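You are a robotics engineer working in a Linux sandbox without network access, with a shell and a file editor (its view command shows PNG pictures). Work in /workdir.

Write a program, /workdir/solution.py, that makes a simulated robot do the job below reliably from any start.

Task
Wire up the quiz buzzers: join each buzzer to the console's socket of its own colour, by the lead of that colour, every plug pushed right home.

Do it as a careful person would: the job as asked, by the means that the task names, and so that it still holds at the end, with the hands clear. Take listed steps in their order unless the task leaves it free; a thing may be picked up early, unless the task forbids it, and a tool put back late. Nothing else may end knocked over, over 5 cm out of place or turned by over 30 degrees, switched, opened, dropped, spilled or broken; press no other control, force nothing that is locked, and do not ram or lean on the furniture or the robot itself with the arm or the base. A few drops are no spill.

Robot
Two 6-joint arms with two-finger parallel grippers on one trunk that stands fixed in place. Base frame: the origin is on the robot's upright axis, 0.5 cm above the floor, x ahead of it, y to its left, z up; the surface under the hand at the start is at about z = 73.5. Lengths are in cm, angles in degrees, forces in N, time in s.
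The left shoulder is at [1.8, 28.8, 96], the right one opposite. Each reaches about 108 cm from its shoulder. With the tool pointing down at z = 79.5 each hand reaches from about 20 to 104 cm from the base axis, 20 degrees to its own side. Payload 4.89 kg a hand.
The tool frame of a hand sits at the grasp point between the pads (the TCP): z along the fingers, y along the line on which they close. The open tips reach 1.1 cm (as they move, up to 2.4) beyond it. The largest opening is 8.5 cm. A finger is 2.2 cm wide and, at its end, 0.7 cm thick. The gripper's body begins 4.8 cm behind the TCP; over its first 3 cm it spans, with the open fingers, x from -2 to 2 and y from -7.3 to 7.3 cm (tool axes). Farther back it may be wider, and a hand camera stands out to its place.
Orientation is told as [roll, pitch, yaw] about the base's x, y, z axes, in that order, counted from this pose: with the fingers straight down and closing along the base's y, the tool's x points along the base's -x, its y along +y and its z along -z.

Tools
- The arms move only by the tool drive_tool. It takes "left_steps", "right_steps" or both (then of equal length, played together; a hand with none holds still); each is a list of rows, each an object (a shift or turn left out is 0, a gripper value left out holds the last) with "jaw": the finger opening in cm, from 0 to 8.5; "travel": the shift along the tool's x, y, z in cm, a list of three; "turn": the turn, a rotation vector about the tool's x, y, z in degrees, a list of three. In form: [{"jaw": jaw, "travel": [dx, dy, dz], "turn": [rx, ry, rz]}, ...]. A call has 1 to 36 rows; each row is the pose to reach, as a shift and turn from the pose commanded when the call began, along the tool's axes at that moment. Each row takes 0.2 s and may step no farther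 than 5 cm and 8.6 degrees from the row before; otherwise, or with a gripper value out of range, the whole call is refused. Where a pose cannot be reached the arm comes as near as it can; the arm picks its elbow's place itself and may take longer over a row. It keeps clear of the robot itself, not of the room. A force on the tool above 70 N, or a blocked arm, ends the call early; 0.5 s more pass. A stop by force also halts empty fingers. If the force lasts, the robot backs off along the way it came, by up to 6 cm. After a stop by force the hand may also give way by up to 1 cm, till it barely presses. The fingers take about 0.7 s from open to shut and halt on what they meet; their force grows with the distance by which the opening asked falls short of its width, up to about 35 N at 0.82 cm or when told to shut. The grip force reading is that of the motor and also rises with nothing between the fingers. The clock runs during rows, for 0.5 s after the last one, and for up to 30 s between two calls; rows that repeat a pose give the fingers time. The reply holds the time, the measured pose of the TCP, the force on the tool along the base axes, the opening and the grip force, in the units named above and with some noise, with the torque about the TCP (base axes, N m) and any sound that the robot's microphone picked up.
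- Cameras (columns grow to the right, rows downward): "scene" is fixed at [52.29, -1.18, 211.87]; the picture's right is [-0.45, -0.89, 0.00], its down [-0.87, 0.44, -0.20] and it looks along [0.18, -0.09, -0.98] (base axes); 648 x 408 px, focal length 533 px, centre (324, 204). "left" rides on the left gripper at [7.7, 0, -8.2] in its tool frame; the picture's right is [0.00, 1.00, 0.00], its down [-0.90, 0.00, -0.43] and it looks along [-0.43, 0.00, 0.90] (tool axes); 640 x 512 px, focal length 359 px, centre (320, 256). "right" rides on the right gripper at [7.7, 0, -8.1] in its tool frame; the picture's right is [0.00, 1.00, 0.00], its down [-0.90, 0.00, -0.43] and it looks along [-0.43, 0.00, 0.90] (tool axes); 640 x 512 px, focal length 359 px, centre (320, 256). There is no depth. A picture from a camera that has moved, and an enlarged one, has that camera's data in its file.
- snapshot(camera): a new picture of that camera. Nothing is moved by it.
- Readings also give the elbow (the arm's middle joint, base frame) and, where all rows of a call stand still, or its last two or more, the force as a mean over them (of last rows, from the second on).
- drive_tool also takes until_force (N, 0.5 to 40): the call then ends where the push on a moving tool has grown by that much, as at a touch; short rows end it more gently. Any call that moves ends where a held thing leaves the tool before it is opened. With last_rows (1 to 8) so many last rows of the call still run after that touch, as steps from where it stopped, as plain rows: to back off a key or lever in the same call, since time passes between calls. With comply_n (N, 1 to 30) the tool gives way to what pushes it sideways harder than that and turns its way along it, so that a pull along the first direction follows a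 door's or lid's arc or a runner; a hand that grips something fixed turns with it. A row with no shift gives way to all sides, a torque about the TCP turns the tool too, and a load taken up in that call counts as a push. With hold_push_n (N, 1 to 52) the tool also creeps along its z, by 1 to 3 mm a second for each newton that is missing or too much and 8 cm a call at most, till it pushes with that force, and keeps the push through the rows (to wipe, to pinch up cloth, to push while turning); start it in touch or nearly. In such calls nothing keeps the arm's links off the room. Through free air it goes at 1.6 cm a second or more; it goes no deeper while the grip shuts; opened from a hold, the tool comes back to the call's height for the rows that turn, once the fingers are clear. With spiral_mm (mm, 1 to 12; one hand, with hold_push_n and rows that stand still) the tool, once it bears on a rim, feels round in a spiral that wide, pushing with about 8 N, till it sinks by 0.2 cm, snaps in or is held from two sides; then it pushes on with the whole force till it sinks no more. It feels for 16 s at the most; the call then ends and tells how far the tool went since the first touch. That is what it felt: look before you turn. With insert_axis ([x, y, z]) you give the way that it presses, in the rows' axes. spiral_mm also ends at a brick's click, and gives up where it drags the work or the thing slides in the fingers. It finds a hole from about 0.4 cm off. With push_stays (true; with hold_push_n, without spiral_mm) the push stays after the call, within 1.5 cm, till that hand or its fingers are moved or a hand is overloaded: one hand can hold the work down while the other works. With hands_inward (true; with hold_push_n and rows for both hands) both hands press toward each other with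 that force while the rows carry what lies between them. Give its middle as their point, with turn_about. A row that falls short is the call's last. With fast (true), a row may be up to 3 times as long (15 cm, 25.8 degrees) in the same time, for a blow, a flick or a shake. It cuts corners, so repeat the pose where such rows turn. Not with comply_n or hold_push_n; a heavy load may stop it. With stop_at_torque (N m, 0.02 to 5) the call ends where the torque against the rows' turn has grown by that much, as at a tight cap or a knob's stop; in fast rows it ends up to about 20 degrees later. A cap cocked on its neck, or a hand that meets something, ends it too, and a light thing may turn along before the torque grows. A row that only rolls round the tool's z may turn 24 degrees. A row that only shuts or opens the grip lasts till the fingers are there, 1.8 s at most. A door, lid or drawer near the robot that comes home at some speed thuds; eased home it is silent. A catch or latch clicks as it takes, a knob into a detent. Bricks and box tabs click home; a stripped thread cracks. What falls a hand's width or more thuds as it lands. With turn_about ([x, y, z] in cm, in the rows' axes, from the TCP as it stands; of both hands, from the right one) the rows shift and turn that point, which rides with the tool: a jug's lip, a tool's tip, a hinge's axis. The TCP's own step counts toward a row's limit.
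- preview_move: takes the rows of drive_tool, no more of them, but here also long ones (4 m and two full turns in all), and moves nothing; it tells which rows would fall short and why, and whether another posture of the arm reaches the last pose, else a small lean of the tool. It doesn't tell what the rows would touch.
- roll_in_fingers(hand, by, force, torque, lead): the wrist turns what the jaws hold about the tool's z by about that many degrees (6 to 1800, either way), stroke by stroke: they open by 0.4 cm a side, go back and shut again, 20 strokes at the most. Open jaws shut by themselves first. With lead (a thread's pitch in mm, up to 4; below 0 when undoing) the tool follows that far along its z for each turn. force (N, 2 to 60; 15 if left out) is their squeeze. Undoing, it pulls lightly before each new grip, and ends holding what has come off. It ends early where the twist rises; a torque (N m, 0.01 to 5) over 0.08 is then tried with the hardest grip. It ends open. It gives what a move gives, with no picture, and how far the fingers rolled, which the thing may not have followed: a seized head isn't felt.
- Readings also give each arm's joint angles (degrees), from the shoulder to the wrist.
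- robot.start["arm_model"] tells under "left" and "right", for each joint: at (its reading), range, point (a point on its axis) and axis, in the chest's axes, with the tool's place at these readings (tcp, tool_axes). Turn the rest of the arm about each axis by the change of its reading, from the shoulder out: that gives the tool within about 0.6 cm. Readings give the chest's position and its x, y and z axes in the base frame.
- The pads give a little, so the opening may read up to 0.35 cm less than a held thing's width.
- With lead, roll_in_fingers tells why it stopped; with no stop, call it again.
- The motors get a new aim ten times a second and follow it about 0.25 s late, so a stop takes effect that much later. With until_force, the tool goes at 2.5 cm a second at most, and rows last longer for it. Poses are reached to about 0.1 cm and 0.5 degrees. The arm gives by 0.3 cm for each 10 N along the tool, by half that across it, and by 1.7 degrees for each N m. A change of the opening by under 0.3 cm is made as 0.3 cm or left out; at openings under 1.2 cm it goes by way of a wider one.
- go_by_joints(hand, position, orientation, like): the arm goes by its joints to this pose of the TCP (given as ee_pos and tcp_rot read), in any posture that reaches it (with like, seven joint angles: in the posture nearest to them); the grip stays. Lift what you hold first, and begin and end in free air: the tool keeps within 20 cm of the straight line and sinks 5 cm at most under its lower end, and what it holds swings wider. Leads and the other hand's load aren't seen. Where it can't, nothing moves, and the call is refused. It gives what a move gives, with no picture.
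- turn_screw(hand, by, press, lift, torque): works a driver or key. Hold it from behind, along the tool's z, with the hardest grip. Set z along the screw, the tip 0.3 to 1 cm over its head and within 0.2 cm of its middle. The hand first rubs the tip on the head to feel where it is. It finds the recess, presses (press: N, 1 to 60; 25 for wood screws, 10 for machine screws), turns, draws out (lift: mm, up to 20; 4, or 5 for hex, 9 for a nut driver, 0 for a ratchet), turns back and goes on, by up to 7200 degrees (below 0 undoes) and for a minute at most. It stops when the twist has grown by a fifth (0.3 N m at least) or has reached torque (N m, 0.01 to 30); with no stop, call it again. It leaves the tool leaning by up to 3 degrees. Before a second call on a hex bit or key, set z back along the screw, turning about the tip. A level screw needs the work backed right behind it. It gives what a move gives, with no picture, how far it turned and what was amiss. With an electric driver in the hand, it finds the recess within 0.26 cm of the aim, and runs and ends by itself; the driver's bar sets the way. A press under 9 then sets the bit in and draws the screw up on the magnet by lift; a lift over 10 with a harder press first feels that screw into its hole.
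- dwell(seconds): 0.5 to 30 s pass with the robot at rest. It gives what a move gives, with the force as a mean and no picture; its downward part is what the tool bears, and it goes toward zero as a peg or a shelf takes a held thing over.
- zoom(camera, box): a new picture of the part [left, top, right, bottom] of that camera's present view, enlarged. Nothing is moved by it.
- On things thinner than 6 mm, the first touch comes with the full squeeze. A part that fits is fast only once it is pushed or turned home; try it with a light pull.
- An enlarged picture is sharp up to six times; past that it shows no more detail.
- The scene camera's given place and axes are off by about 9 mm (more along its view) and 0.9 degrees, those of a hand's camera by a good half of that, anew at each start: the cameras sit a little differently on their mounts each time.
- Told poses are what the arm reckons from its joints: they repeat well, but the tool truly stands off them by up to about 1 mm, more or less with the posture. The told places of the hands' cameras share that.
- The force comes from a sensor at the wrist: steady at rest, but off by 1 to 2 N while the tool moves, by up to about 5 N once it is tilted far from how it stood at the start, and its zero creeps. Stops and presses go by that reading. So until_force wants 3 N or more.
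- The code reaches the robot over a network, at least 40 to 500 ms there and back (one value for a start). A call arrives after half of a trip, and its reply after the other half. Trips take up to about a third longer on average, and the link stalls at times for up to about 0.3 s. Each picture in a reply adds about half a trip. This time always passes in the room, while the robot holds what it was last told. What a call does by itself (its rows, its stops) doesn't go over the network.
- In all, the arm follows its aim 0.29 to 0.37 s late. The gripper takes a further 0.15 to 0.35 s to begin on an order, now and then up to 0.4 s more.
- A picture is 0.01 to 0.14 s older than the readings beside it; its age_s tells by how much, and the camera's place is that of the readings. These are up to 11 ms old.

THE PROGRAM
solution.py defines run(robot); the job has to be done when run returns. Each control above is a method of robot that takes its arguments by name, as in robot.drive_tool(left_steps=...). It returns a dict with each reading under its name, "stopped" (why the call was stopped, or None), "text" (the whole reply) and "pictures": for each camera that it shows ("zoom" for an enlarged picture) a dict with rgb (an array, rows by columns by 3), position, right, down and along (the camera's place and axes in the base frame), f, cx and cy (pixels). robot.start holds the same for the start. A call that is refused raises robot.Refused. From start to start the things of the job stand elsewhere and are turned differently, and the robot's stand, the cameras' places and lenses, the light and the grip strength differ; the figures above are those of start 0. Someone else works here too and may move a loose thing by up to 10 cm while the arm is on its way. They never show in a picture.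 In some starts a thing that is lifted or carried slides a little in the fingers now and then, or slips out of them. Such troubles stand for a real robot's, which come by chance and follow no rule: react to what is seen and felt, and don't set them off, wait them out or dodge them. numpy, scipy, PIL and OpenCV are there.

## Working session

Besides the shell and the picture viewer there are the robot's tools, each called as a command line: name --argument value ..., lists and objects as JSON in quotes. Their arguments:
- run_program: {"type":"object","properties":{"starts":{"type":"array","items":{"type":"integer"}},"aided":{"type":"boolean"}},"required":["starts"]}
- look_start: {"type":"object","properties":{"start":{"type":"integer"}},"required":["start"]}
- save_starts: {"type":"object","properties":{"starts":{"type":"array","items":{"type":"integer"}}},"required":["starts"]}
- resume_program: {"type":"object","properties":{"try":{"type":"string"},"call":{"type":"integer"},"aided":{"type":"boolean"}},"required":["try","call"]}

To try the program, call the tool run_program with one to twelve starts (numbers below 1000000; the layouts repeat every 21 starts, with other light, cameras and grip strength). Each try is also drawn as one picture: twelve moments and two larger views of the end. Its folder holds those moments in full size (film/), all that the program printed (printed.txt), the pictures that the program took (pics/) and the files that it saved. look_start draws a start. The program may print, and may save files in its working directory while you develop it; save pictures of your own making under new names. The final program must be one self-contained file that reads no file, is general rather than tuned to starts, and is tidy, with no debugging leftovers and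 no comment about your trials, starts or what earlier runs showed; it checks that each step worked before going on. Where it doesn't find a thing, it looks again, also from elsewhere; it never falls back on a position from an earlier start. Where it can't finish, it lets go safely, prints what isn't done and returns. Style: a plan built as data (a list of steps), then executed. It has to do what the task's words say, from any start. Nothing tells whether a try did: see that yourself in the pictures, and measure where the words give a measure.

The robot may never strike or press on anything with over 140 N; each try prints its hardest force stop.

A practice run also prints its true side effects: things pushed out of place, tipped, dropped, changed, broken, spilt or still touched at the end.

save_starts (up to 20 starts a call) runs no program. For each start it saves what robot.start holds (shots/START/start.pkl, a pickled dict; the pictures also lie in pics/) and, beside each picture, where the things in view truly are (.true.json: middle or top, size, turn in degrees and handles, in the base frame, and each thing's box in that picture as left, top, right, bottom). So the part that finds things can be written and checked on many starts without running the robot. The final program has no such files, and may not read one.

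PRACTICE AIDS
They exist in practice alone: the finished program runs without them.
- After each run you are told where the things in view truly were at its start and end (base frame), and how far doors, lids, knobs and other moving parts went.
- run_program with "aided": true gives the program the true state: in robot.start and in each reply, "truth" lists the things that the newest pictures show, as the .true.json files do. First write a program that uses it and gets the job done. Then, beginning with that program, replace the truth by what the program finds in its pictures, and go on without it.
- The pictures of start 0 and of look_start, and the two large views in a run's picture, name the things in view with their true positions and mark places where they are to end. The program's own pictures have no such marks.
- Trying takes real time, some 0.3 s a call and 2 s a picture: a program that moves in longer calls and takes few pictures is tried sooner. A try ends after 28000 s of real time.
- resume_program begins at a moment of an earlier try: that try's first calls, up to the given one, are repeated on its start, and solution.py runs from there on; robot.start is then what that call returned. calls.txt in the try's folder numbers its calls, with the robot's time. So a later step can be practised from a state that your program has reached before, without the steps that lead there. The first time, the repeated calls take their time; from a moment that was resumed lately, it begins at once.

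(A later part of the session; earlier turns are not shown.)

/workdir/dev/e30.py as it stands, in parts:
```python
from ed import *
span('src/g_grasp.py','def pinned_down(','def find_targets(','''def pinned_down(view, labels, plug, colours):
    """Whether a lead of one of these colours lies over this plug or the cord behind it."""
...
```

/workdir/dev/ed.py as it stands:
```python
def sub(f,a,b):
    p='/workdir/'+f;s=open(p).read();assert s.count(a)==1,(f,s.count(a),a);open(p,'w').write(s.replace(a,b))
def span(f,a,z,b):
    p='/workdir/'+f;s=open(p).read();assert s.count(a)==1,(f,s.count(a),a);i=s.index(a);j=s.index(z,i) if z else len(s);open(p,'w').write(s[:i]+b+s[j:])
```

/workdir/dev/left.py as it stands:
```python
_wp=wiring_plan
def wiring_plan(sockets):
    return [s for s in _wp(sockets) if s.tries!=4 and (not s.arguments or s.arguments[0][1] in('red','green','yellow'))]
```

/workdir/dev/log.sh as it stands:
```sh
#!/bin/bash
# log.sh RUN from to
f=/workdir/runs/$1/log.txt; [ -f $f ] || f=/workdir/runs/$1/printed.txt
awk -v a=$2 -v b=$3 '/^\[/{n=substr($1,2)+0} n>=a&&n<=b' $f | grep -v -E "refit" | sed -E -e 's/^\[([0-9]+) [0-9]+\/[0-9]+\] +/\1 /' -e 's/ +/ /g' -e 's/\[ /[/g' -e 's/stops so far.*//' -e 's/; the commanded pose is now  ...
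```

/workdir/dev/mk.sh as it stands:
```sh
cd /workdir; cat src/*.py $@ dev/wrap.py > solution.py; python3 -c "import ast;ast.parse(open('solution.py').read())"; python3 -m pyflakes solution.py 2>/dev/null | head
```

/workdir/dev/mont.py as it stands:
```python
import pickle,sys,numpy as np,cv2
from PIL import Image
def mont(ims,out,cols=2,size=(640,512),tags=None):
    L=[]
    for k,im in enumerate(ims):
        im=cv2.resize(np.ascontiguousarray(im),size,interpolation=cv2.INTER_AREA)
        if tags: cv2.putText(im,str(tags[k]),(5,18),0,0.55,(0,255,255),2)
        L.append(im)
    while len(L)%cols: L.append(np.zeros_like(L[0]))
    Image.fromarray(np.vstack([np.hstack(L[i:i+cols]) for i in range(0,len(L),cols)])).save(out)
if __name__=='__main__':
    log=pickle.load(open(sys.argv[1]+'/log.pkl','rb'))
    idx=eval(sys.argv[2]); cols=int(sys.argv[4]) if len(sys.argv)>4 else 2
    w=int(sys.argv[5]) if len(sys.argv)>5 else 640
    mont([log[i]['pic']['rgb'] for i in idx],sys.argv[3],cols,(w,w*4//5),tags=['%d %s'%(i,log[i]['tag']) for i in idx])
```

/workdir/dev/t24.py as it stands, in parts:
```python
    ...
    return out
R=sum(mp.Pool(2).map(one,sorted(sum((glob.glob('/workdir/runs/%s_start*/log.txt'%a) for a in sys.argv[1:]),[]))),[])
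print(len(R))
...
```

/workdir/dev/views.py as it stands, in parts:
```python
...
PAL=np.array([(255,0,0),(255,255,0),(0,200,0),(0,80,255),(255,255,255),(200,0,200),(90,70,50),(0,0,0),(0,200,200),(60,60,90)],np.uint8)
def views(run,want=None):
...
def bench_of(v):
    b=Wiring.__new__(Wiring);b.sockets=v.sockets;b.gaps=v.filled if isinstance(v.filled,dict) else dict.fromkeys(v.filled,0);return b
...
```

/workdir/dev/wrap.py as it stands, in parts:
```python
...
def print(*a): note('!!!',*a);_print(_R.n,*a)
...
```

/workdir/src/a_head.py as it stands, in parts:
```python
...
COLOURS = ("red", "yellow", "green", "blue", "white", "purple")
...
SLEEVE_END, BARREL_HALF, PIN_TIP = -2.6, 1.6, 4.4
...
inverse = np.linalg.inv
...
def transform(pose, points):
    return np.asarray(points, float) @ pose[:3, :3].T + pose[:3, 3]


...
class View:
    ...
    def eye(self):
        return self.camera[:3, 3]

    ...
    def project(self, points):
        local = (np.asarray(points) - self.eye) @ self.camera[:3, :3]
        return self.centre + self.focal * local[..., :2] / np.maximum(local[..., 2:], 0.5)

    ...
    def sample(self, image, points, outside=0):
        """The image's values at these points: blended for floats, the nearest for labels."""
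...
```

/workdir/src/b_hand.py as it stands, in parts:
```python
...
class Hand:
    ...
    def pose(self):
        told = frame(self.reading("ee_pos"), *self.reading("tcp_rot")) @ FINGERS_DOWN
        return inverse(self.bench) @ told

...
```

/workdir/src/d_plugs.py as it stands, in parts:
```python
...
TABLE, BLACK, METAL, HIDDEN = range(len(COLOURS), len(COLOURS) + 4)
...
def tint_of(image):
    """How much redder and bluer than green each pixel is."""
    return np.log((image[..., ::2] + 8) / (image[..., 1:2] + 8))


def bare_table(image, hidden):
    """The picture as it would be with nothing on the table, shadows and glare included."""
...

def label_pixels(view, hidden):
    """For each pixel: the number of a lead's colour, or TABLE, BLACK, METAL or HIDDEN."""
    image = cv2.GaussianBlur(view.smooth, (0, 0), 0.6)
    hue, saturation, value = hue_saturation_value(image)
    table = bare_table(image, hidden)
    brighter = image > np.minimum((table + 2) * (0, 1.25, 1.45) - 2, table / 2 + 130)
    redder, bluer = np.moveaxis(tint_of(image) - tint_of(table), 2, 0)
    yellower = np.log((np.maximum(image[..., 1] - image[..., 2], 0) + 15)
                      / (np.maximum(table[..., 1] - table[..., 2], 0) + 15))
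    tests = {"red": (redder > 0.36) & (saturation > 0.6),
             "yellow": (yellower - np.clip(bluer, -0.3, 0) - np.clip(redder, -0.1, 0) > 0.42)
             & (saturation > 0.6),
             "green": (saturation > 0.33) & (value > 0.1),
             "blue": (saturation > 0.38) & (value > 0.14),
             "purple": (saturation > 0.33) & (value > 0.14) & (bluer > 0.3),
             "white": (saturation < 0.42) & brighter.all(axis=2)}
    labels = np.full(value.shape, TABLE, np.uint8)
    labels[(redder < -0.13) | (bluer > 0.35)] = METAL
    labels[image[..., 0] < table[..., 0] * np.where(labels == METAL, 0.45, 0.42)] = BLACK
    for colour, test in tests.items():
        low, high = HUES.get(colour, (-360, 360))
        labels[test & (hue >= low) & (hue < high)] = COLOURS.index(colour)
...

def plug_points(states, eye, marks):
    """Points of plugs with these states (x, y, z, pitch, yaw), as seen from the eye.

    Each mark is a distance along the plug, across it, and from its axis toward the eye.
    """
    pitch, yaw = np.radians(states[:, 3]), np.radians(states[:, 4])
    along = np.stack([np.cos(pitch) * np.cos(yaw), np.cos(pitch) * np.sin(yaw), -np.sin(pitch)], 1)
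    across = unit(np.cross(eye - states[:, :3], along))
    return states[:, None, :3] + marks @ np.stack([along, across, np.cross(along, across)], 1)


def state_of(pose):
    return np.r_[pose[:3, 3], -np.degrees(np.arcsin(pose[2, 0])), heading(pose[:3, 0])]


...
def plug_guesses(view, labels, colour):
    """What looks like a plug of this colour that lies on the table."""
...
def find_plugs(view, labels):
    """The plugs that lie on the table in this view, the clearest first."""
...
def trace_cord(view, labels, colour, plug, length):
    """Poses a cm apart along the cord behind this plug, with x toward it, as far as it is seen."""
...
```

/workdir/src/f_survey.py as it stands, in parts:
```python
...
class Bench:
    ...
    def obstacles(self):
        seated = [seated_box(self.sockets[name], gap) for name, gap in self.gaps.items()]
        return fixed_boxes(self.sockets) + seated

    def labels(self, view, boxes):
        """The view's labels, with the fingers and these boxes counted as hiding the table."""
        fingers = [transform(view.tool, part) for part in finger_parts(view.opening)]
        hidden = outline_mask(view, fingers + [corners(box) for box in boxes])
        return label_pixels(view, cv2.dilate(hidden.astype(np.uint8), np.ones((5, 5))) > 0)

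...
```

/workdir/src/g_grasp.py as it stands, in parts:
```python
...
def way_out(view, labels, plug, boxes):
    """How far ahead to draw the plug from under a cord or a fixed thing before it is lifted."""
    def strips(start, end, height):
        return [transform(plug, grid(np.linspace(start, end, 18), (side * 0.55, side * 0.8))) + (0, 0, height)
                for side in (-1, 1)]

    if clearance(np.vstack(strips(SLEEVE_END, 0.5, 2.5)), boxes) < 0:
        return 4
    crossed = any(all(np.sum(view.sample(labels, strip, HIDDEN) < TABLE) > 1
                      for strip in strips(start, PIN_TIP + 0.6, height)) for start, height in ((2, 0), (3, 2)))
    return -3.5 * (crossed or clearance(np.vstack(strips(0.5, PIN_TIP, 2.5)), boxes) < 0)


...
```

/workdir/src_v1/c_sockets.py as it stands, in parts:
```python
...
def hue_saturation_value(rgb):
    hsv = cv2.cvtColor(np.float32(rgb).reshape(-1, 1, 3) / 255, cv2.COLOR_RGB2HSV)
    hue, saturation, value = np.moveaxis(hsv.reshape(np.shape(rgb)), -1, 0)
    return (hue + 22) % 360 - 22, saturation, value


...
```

View /workdir/out/b.png

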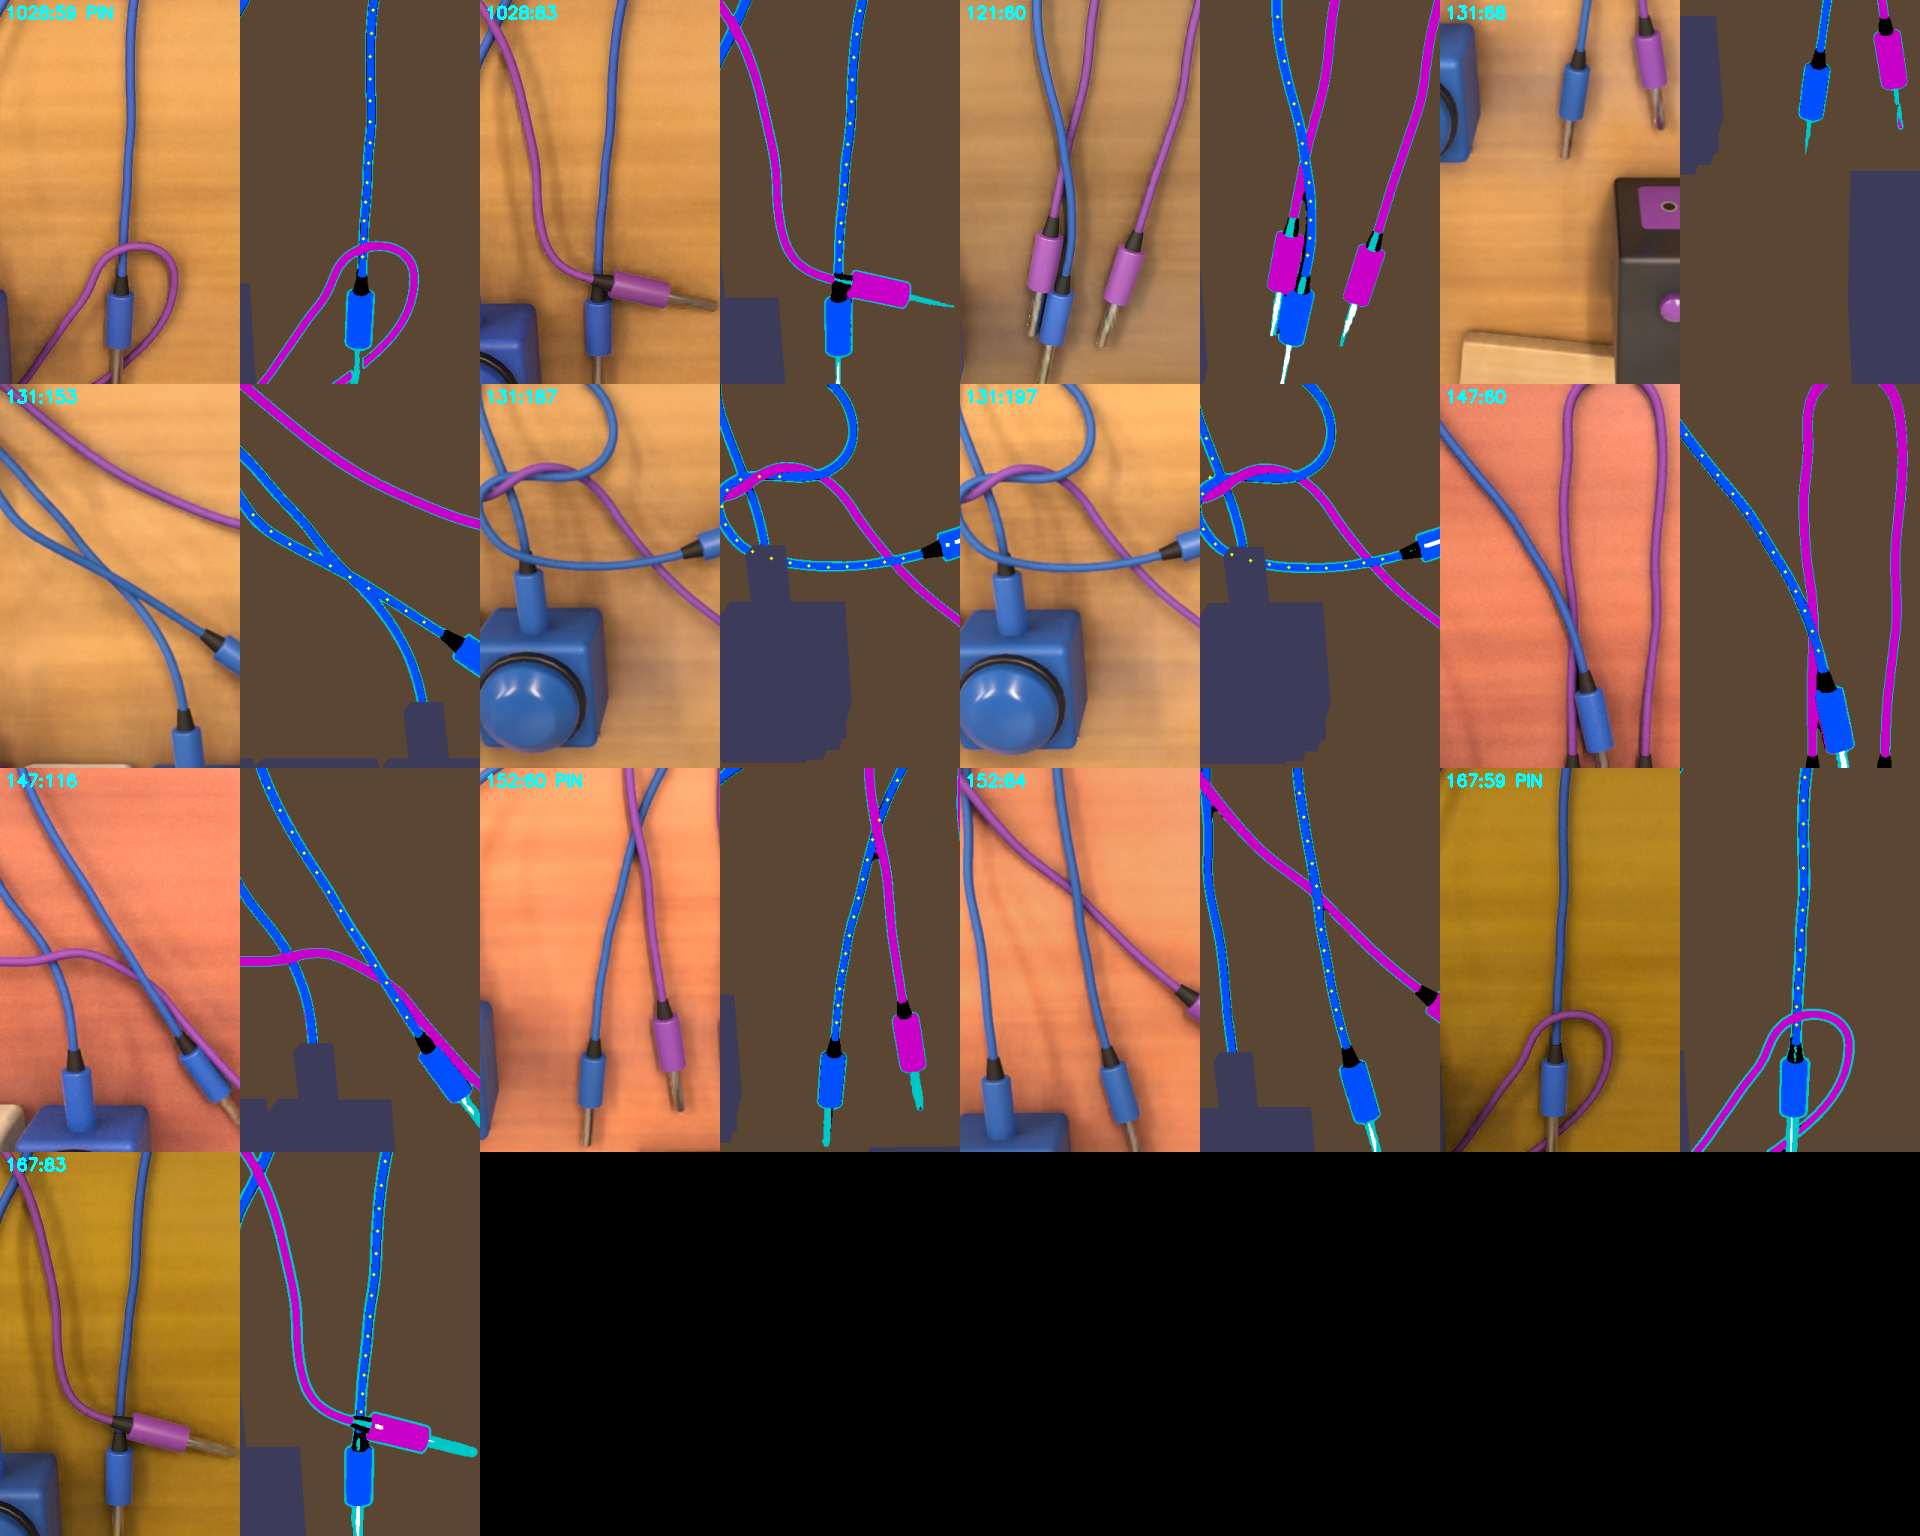

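View /workdir/out/a.png

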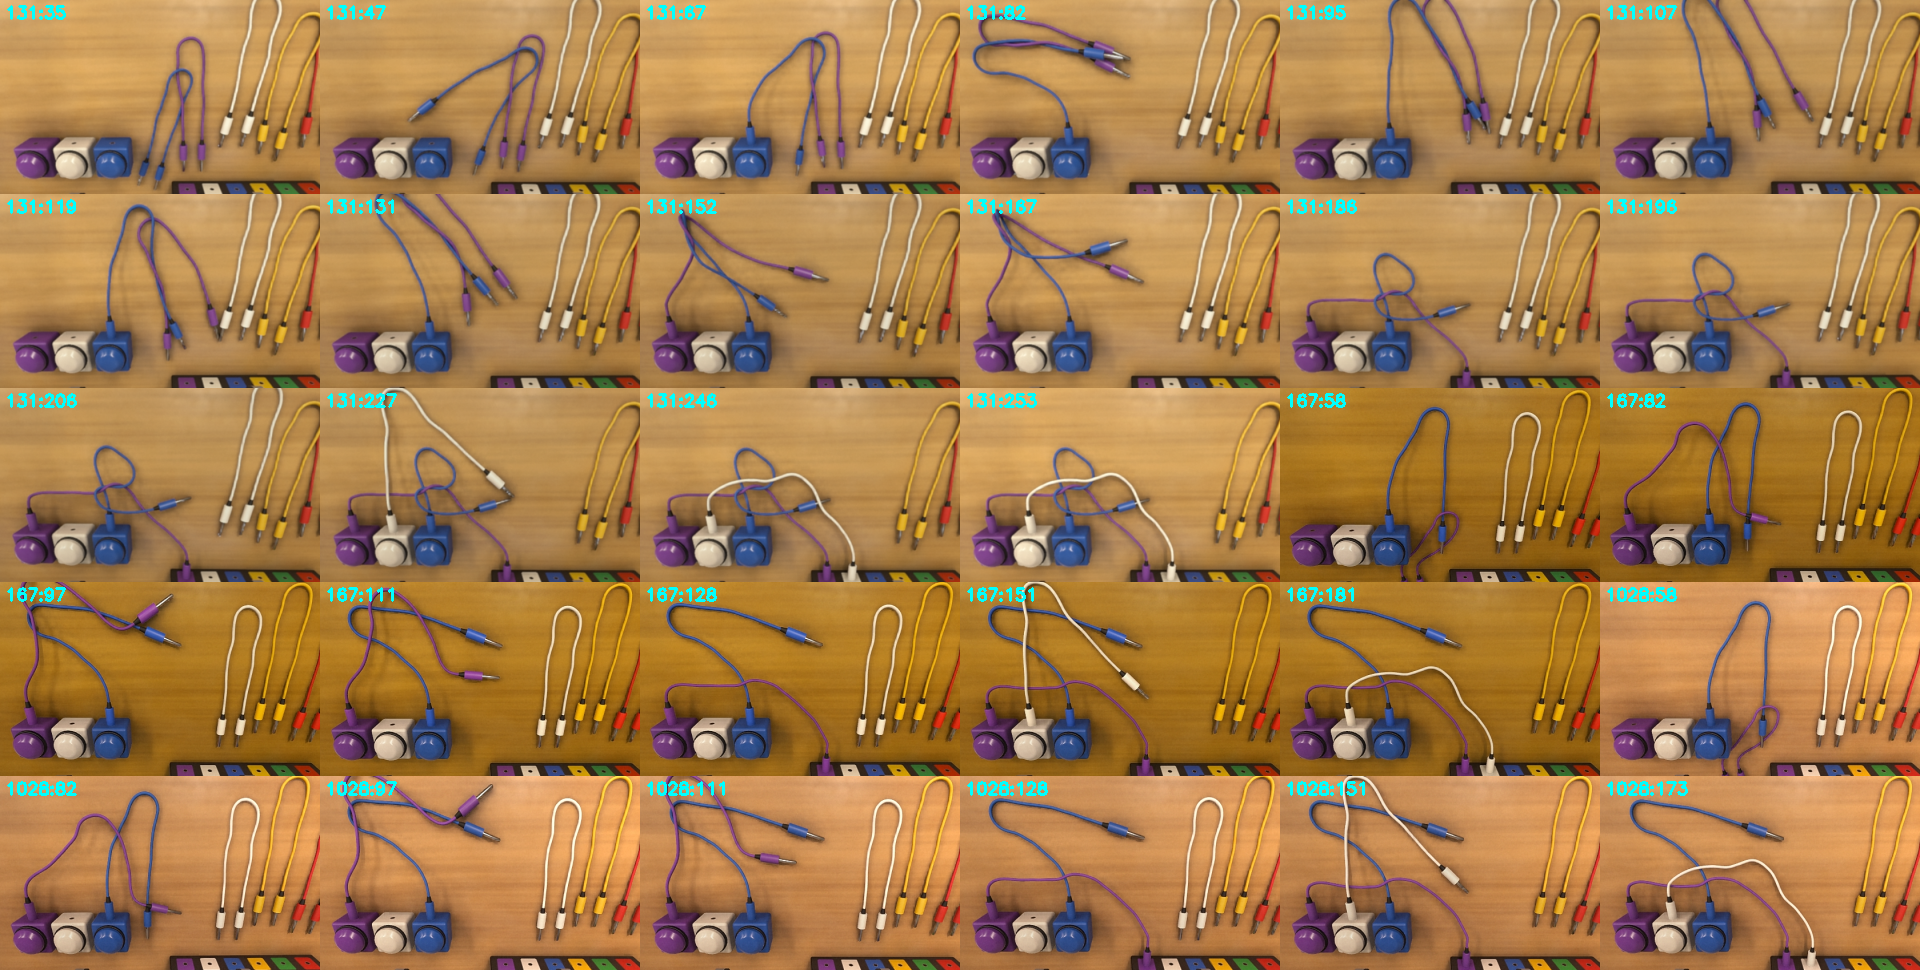

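```bash
cd /workdir/dev; bash log.sh 021_start1028 82 112 170; cat edge.py; cat > t27.py <<'E'
from views import *
for run,n in (('021_start131',67),('018_start152',59)):
    v=views(run,lambda d:d['n']==n)[n];b=bench_of(v);L=b.labels(v,b.obstacles())
    image=cv2.GaussianBlur(v.smooth,(0,0),.6);h,s,val=hue_saturation_value(image);T=bare_table(image,L==HIDDEN)
    t=tint_of(image)-tint_of(T)
    F=np.dstack([h,s,val,t,image[...,0]/T[...,0],L]).astype(np.float32)
    p=[p for p in find_plugs(v,L) if p.colour=='blue'][0];print(state_of(p.pose),p.score)
    for a in np.arange(-4.5,4.6,.5):
        x,y=v.project(transform(p.pose,(a,0,0))).round().astype(int);print(a,image[y,x],F[y,x])
print([t for t in v.truth if 'blue' in str(t)][:3] if isinstance(v.truth,list) else str(v.truth)[:600])
E
python3 t27.py
```

```text
82 look look_out
83 look covered<<genexpr>
83 pinned_down blue [-8.92 -19.27 0.7 0. -2.69] False
84 r 1 [-16.42 -16.74 27.55] [-0.2 0.3 0.2] F [-0.2 0.6 0.7] w 8.52 
85 look look_out
85 best_grasp (console, blue) right [-8.95 -19.26 0.7 0. -1.81] behind 0.0 tc 0.0 (True, 0.15, 0.7, 0, 2.2, 30, 0, 0) cost 0.7
86 r 6 [-2.12 -19.09 13.5 ] [-0.1 -0.1 -0.3] F [-0.2 0.1 0.1] w 8.52 
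87 look choose_grasp
87 best_grasp (console, blue) right [-8.76 -19.26 0.7 0. -1.46] behind 0.0 tc 0.0 (True, -0.3, 0.7, 0, 2.2, 30, 0, 0) cost 1.1
88 r 7 [-13.01 -19.15 7.6 ] [0.1 -29.7 -1.1] F [-0.3 -0. -0.2] w 2.19 
89 look take<set_aside
89 best_fit [0. 0.02 0.1 -0.21 0.56] 0.62
90 r 12 {until: 4} [-10.14 -19.28 2.76] [0.2 -30.4 -1.2] F [-0.3 -0.4 0.6] w 2.19 
91 r 1 [-10.15 -19.27 2.77] [0.2 -30.5 -1.2] F [-0.3 -0.3 0.8] w 1.44 
92 r 16 {until: 7} [-24.48 -19.27 3.34] [-0. -30.2 69.8] F [-1.3 0.4 -1.2] w 1.44 
93 r 2 {until: 4} [-24.5 -19.26 2.93] [0.1 -30.2 69.7] F [-0.7 -0.3 -1. ] w 1.44 
94 r 1 [-24.5 -19.26 2.94] [0. -30.2 69.7] F [-0.8 0.1 -0.7] w 2.19 
95 r 3 {until: 7} [-26.42 -24.49 12.51] [0. -30.2 69.7] F [-0.8 0.2 -1.5] w 2.25 
96 r 11 {until: 7} [-16.46 -16.72 27.58] [-0.2 -0.1 0. ] F [-0.1 0.3 0.4] w 8.52 
97 look look_out
97 === connect (console, purple)
98 r 1 [-16.46 -16.73 27.6 ] [0.2 0.3 0. ] F [-0.1 -0.2 0. ] w 8.52 
99 look look_out
99 best_grasp (console, purple) right [-27.42 -18.67 0.7 -0. 126.19] behind 0.0 tc 0.0 (False, -0.3, 0.7, 0, 1.9, 10, 0, 180) cost 4.9
100 r 4 [-20.62 -18.53 13.43] [-0.1 0. 0. ] F [-0.2 0.3 0.8] w 8.52 
101 look choose_grasp
101 best_grasp (console, purple) right [-27.41 -18.69 0.7 -0. 127.05] behind 0.0 tc 0.0 (False, 0.5, 0.7, 0, 1.9, 10, 0, 180) cost 4.8
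102 r 10 [-28.47 -17.28 8.15] [0.3 -10.1 -53. ] F [0. -0.3 0.6] w 1.92 
103 look take
103 best_fit [0.01 0. 0.27 3.56 0.18] 0.69
104 r 13 {until: 4} [-27.95 -17.94 2.71] [-0.2 -13.4 -52.8] F [0.3 -0.3 1.1] w 1.92 stopped in row 13 : FORCE
105 r 1 [-27.95 -17.94 2.72] [-0.2 -13.4 -52.8] F [0.5 -0.2 1.1] w 1.44 
106 r 14 {until: 7} [-19.74 -21.24 3.32] [0.3 -9.8 -110.1] F [-0.4 -0.1 0.3] w 1.44 
107 r 2 {until: 4} [-19.73 -21.23 2.91] [0.3 -9.8 -110.1] F [0.1 0.3 0.4] w 1.44 
108 r 1 [-19.74 -21.23 2.92] [0.3 -9.8 -110.1] F [-0.3 0.3 0.4] w 2.28 
109 r 3 {until: 7} [-19.2 -19.59 12.46] [0.3 -9.8 -110.1] F [0.3 -0.1 0. ] w 2.28 
110 r 16 {until: 7} [-16.41 -16.86 27.55] [-0.1 0.2 0.1] F [0.4 0.2 -0.4] w 8.49 
111 look look_out
111 best_grasp (console, purple) right [-19.83 -22.11 0.7 -0. 81.57] behind 0.0 tc 0.0 (True, -0.3, 0.7, 0, 2.2, 18, 0, 0) cost -0.0
112 r 4 [-13.05 -21.83 13.48] [0. -0.1 0. ] F [-0.3 -0.4 0.1] w 8.49 
from views import *
import glob,pickle
for f in sorted(sum((glob.glob('/workdir/runs/%s_start*/views.pkl'%a) for a in sys.argv[1:]),[])):
    best={};first={}
    with open(f,'rb') as h:
        while 1:
            try: d=pickle.load(h)
            except EOFError: break
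            if not d['sockets'] or not d['truth']: continue
            for t in d['truth']:
                if 'jack plug' in t['name']:
                    p=transform(inverse(d['bench']),t['centre']);c=t['name'].split()[0]
                    if p[0]<best.get(c,(9,))[0]: best[c]=(p[0],p[1],p[2],d['n'])
    print(f.split('/')[3],int(f.split('start')[1].split('/')[0])%21,' '.join('%s(%.1f,%.0f,%.1f)@%d'%(c,*v) for c,v in sorted(best.items(),key=lambda x:x[1][0])[:3]))
[ -5.94 -17.18   0.7   -0.   173.3 ] 0.6390625
-4.5 [143.59 111.42  75.04] [31.85  0.48  0.56 -0.03  0.08  0.86  6.  ]
-4.0 [121.12  99.29  77.01] [30.3   0.36  0.47 -0.08  0.21  0.73  6.  ]
-3.5 [116.32  96.98  77.95] [29.76  0.33  0.46 -0.09  0.23  0.71  6.  ]
-3.0 [130.13 114.6  101.02] [28.    0.22  0.51 -0.14  0.3   0.8   8.  ]
-2.5 [138.5  126.53 115.79] [28.37  0.16  0.54 -0.17  0.33  0.85  8.  ]
-2.0 [109.49 110.98 134.62] [236.46   0.19   0.53  -0.27   0.59   0.68   8.  ]
-1.5 [ 56.23  84.79 144.72] [220.64   0.61   0.57  -0.63   0.9    0.35   3.  ]
-1.0 [ 54.76  84.02 144.42] [220.42   0.62   0.57  -0.64   0.9    0.34   3.  ]
-0.5 [ 56.25  85.53 146.59] [220.55   0.62   0.57  -0.63   0.89   0.35   3.  ]
0.0 [ 56.44  87.05 147.99] [219.94   0.62   0.58  -0.65   0.88   0.35   3.  ]
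0.5 [ 59.15  91.35 154.11] [219.65   0.62   0.6   -0.65   0.87   0.37   3.  ]
1.0 [ 65.35  94.37 153.56] [220.26   0.57   0.6   -0.59   0.84   0.4    3.  ]
1.5 [44.55 46.65 60.89] [232.29   0.27   0.24  -0.3    0.62   0.27   7.  ]
2.0 [49.85 44.2  42.26] [15.36  0.15  0.2  -0.16  0.36  0.3   7.  ]
2.5 [ 76.94  82.86 117.37] [231.21   0.34   0.46  -0.33   0.72   0.46   8.  ]
3.0 [ 83.78  92.48 135.55] [229.92   0.38   0.53  -0.35   0.76   0.5    3.  ]
3.5 [ 90.5   96.75 135.06] [231.58   0.33   0.53  -0.32   0.73   0.53   8.  ]
4.0 [ 87.84  95.24 135.94] [230.76   0.35   0.53  -0.34   0.76   0.51   8.  ]
4.5 [ 95.56  94.8  123.97] [241.55   0.24   0.49  -0.26   0.69   0.55   8.  ]
[ -5.31 -17.3    0.7    0.    -8.01] 0.8177083333333334
-4.5 [ 85.97  81.64 124.82] [246.02   0.35   0.49  -0.48   0.81   0.45   8.  ]
-4.0 [ 82.    79.79 126.39] [242.85   0.37   0.5   -0.5    0.83   0.44   7.  ]
-3.5 [ 81.26  78.44 125.82] [243.57   0.38   0.49  -0.49   0.84   0.44   7.  ]
-3.0 [ 74.85  72.16 116.42] [243.64   0.38   0.46  -0.49   0.84   0.41   3.  ]
-2.5 [60.1  59.4  89.41] [241.4    0.34   0.35  -0.52   0.76   0.34   7.  ]
-2.0 [47.45 34.41 29.27] [16.96  0.38  0.19 -0.26  0.26  0.27  7.  ]
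-1.5 [40.43 38.48 50.46] [249.76   0.24   0.2   -0.49   0.62   0.23   7.  ]
-1.0 [ 61.14  85.94 143.65] [221.97   0.57   0.56  -0.83   0.87   0.35   3.  ]
-0.5 [ 53.86  81.39 141.41] [221.13   0.62   0.55  -0.9    0.91   0.31   3.  ]
0.0 [ 53.53  80.7  140.88] [221.33   0.62   0.55  -0.89   0.91   0.31   3.  ]
0.5 [ 52.79  79.93 140.39] [221.42   0.62   0.55  -0.9    0.92   0.3    3.  ]
1.0 [ 52.94  80.42 141.31] [221.34   0.63   0.55  -0.9    0.93   0.3    3.  ]
1.5 [ 53.78  78.73 137.84] [222.19   0.61   0.54  -0.87   0.93   0.31   3.  ]
2.0 [117.17  98.42 104.56] [-19.66   0.16   0.46  -0.36   0.47   0.66   8.  ]
2.5 [133.9  102.2   82.08] [23.3   0.39  0.53 -0.27  0.22  0.75  8.  ]
3.0 [131.22  96.06  74.53] [22.79  0.43  0.51 -0.23  0.19  0.73  8.  ]
3.5 [137.62  99.08  77.08] [21.8   0.44  0.54 -0.22  0.2   0.76  8.  ]
4.0 [137.45  99.37  77.01] [22.2   0.44  0.54 -0.22  0.2   0.75  8.  ]
4.5 [159.52  99.27  67.6 ] [20.67  0.58  0.63 -0.08  0.09  0.86  6.  ]
[{'name': 'blue lead', 'centre': [71.0, -21.5, 74.6], 'corners': [[64.8, -16.6, 74.0], [64.2, -19.7, 74.4], [76.0, -28.8, 76.8], [82.0, -20.1, 74.3]], 'top_z': 76.8}, {'name': 'blue jack plug', 'centre': [85.3, -20.5, 74.3], 'size': [1.4, 1.4, 7.0], 'yaw': -96.0, 'tilt': 90, 'foot_top_z': [73.5, 75.1]}, {'name': 'blue jack plug', 'centre': [79.3, -28.7, 76.8], 'size': [1.4, 1.4, 7.0], 'yaw': -89.0, 'tilt': 90, 'foot_top_z': [76.0, 77.5]}]
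```

```bash
cd /workdir/dev; grep -n "HUES =" -A3 ../src/*.py; cat > t28.py <<'E'
from views import *
import views as VV, multiprocessing as mp
src=open('/workdir/src/d_plugs.py').read();a=src.index('def label_pixels');src=src[a:src.index('def plug_points')]
old='"blue": (saturation > 0.38) & (value > 0.14),'
VAR=[src,src.replace(old,'"blue": (saturation > np.where((bluer > 0.6) & (value > 0.38), 0.24, 0.38)) & (value > 0.14),')]
def one(f):
    run=f.split('/')[3];out=[]
    V=views(run,lambda d:any(k in d['tag'] for k in('choose','search','look_out')) and d['truth'] and d['n']%3==(67%3))
    for n,v in V.items():
        b=bench_of(v);T=[transform(inverse(v.bench),t['centre']) for t in v.truth if t['name']=='blue jack plug']
        T=[t for t in T if t[2]<1.1 and (abs(v.project(t)-(320,190))<(290,160)).all()]
        if not T: continue
        row=[]
        for s in VAR:
            exec(s,VV.__dict__);L=b.labels(v,b.obstacles());P=list(plug_guesses(v,L,'blue'));P.sort(key=lambda p:-p.score);r=[]
            for t in T:
                c=[p for p in P if np.linalg.norm(p.pose[:3,3]-t)<1.7]
                r.append((np.linalg.norm(transform(c[0].pose,(.9,0,0))[:2]-t[:2]),c[0].score,len(trace_cord(v,L,'blue',c[0].pose,10))) if c else (9,0,0))
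            row.append(r)
        out+=[(run,n,v.eye[2],[row[k][i] for k in range(len(VAR))]) for i in range(len(T))]
    return out
R=sum(mp.Pool(2).map(one,sorted(sum((glob.glob('/workdir/runs/%s_start*/log.txt'%a) for a in sys.argv[1:]),[])),1),[])
A=np.array([r[3] for r in R]);print(A.shape)
for k in range(len(VAR)):
    e=A[:,k,0];print(k,'miss',(e>8).sum(),'flip',((e>1.2)&(e<8)).sum(),'err',np.percentile(e[e<1.2],[50,90,99]),'score',np.percentile(A[e<8,k,1],[1,5,50]),'trace<5',(A[:,k,2]<5).sum())
for r,a in zip(R,A):
    if (a[:,0]>1.2).any(): print(r[:2],round(r[2]),a.round(2).tolist())
E
time python3 t28.py 012 014 015 018 019 020 021
```

```text
../src/c_sockets.py:3:HUES = {"red": (-22, 22), "yellow": (26, 68), "green": (85, 175), "blue": (195, 252),
../src/c_sockets.py-4-        "purple": (256, 332)}
../src/c_sockets.py-5-STRONG_CHANNEL = {"red": 0, "yellow": 0, "white": 0, "green": 1, "blue": 2, "purple": 2}
../src/c_sockets.py-6-Mark = namedtuple("Mark", "colour view pixel")
(367, 2, 3)
0 miss 1 flip 3 err [0.11 0.2  0.31] score [0.69 0.81 0.95] trace<5 68
1 miss 1 flip 0 err [0.11 0.21 0.3 ] score [0.8  0.83 0.97] trace<5 55
('015_start152', 211) 36 [[1.9, 0.64, 0.0], [0.11, 0.98, 9.0]]
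('015_start152', 346) 32 [[9.0, 0.0, 0.0], [9.0, 0.0, 0.0]]
('021_start131', 67) 36 [[1.83, 0.64, 0.0], [0.22, 0.87, 9.0]]
('021_start131', 70) 36 [[1.86, 0.61, 0.0], [0.15, 0.85, 9.0]]
real	0m37.131s
user	1m4.441s
sys	0m6.266s
```

```bash
cd /workdir/dev; cat > e31.py <<'E'
from ed import *
sub('src/d_plugs.py','"blue": (saturation > 0.38) & (value > 0.14),','"blue": (saturation > np.where((bluer > 0.6) & (value > 0.38), 0.24, 0.38)) & (value > 0.14),')
sub('src/g_grasp.py','''    crossed = any(all(np.sum(view.sample(labels, strip, HIDDEN) < TABLE) > 1
                      for strip in strips(start, PIN_TIP + 0.6, height)) for start, height in ((2, 0), (3, 2)))''','''    crossed = any(all(np.sum(view.sample(labels, strip, HIDDEN) < TABLE) > 1
                      for strip in strips(start, PIN_TIP + 0.6, height))
                  for start, height in ((2, 0), (3, 2)))''')
E
python3 e31.py; cat > t29.py <<'E'
from views import *
import multiprocessing as mp
def one(f):
    run=f.split('/')[3];out=[]
    V=views(run,lambda d:any(k in d['tag'] for k in('choose','search','look_out')) and d['truth'] and d['n']%2==1)
    for n,v in V.items():
        b=bench_of(v);L=b.labels(v,b.obstacles());P=find_plugs(v,L)
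        for tt in v.truth:
            if 'jack plug' not in tt['name']: continue
            t=transform(inverse(v.bench),tt['centre']);col=tt['name'].split()[0]
            if not(t[2]<1.1 and (abs(v.project(t)-(320,190))<(270,150)).all()): continue
            if v.sample(L,t[None],HIDDEN)[0]==HIDDEN: continue
            c=[p for p in P if p.colour==col and np.linalg.norm(p.pose[:3,3]-t)<1.7]
            e=np.linalg.norm(transform(c[0].pose,(.9,0,0))[:2]-t[:2]) if c else 9
            x,y=np.clip(v.project(t).astype(int)-70,0,(500,372))
            out.append((run,n,col,e,np.hstack([v.rgb[y:y+140,x:x+140],PAL[L][y:y+140,x:x+140]]) if e>1.2 else None))
    return out
R=sum(mp.Pool(2).map(one,sorted(sum((glob.glob('/workdir/runs/%s_start*/log.txt'%a) for a in sys.argv[1:]),[])),1),[])
for c in COLOURS:
    e=np.array([r[3] for r in R if r[2]==c]);print(c,len(e),'miss',(e>8).sum(),'flip',((e>1.2)&(e<8)).sum())
B=[r for r in R if r[4] is not None][:49]
mont([r[4] for r in B],'/workdir/out/a.png',7,(280,140),['%s:%d %s %.0f'%(r[0][1:3]+r[0][8:],r[1],r[2],r[3]) for r in B])
E
time python3 t29.py 012 014 015 018 019 020 021
```

```text
red 497 miss 0 flip 2
yellow 905 miss 2 flip 0
green 214 miss 0 flip 0
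blue 636 miss 0 flip 0
white 1211 miss 2 flip 1
purple 3 miss 0 flip 0
real	1m49.966s
user	3m31.283s
sys	0m2.811s
```

View /workdir/out/a.png

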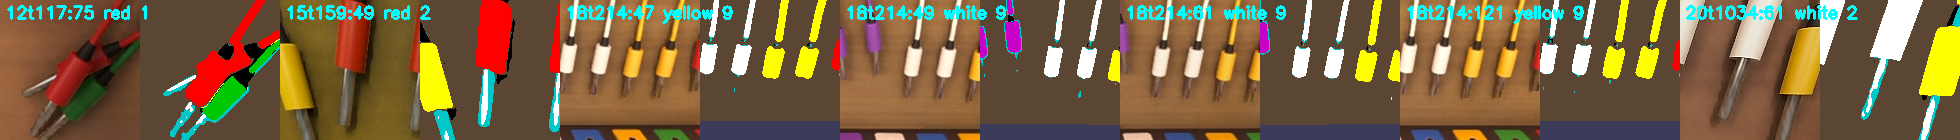

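```bash
cd /workdir; sh dev/mk.sh dev/left.py; awk 'length>110' src/*.py
```

```text
(no output)
```

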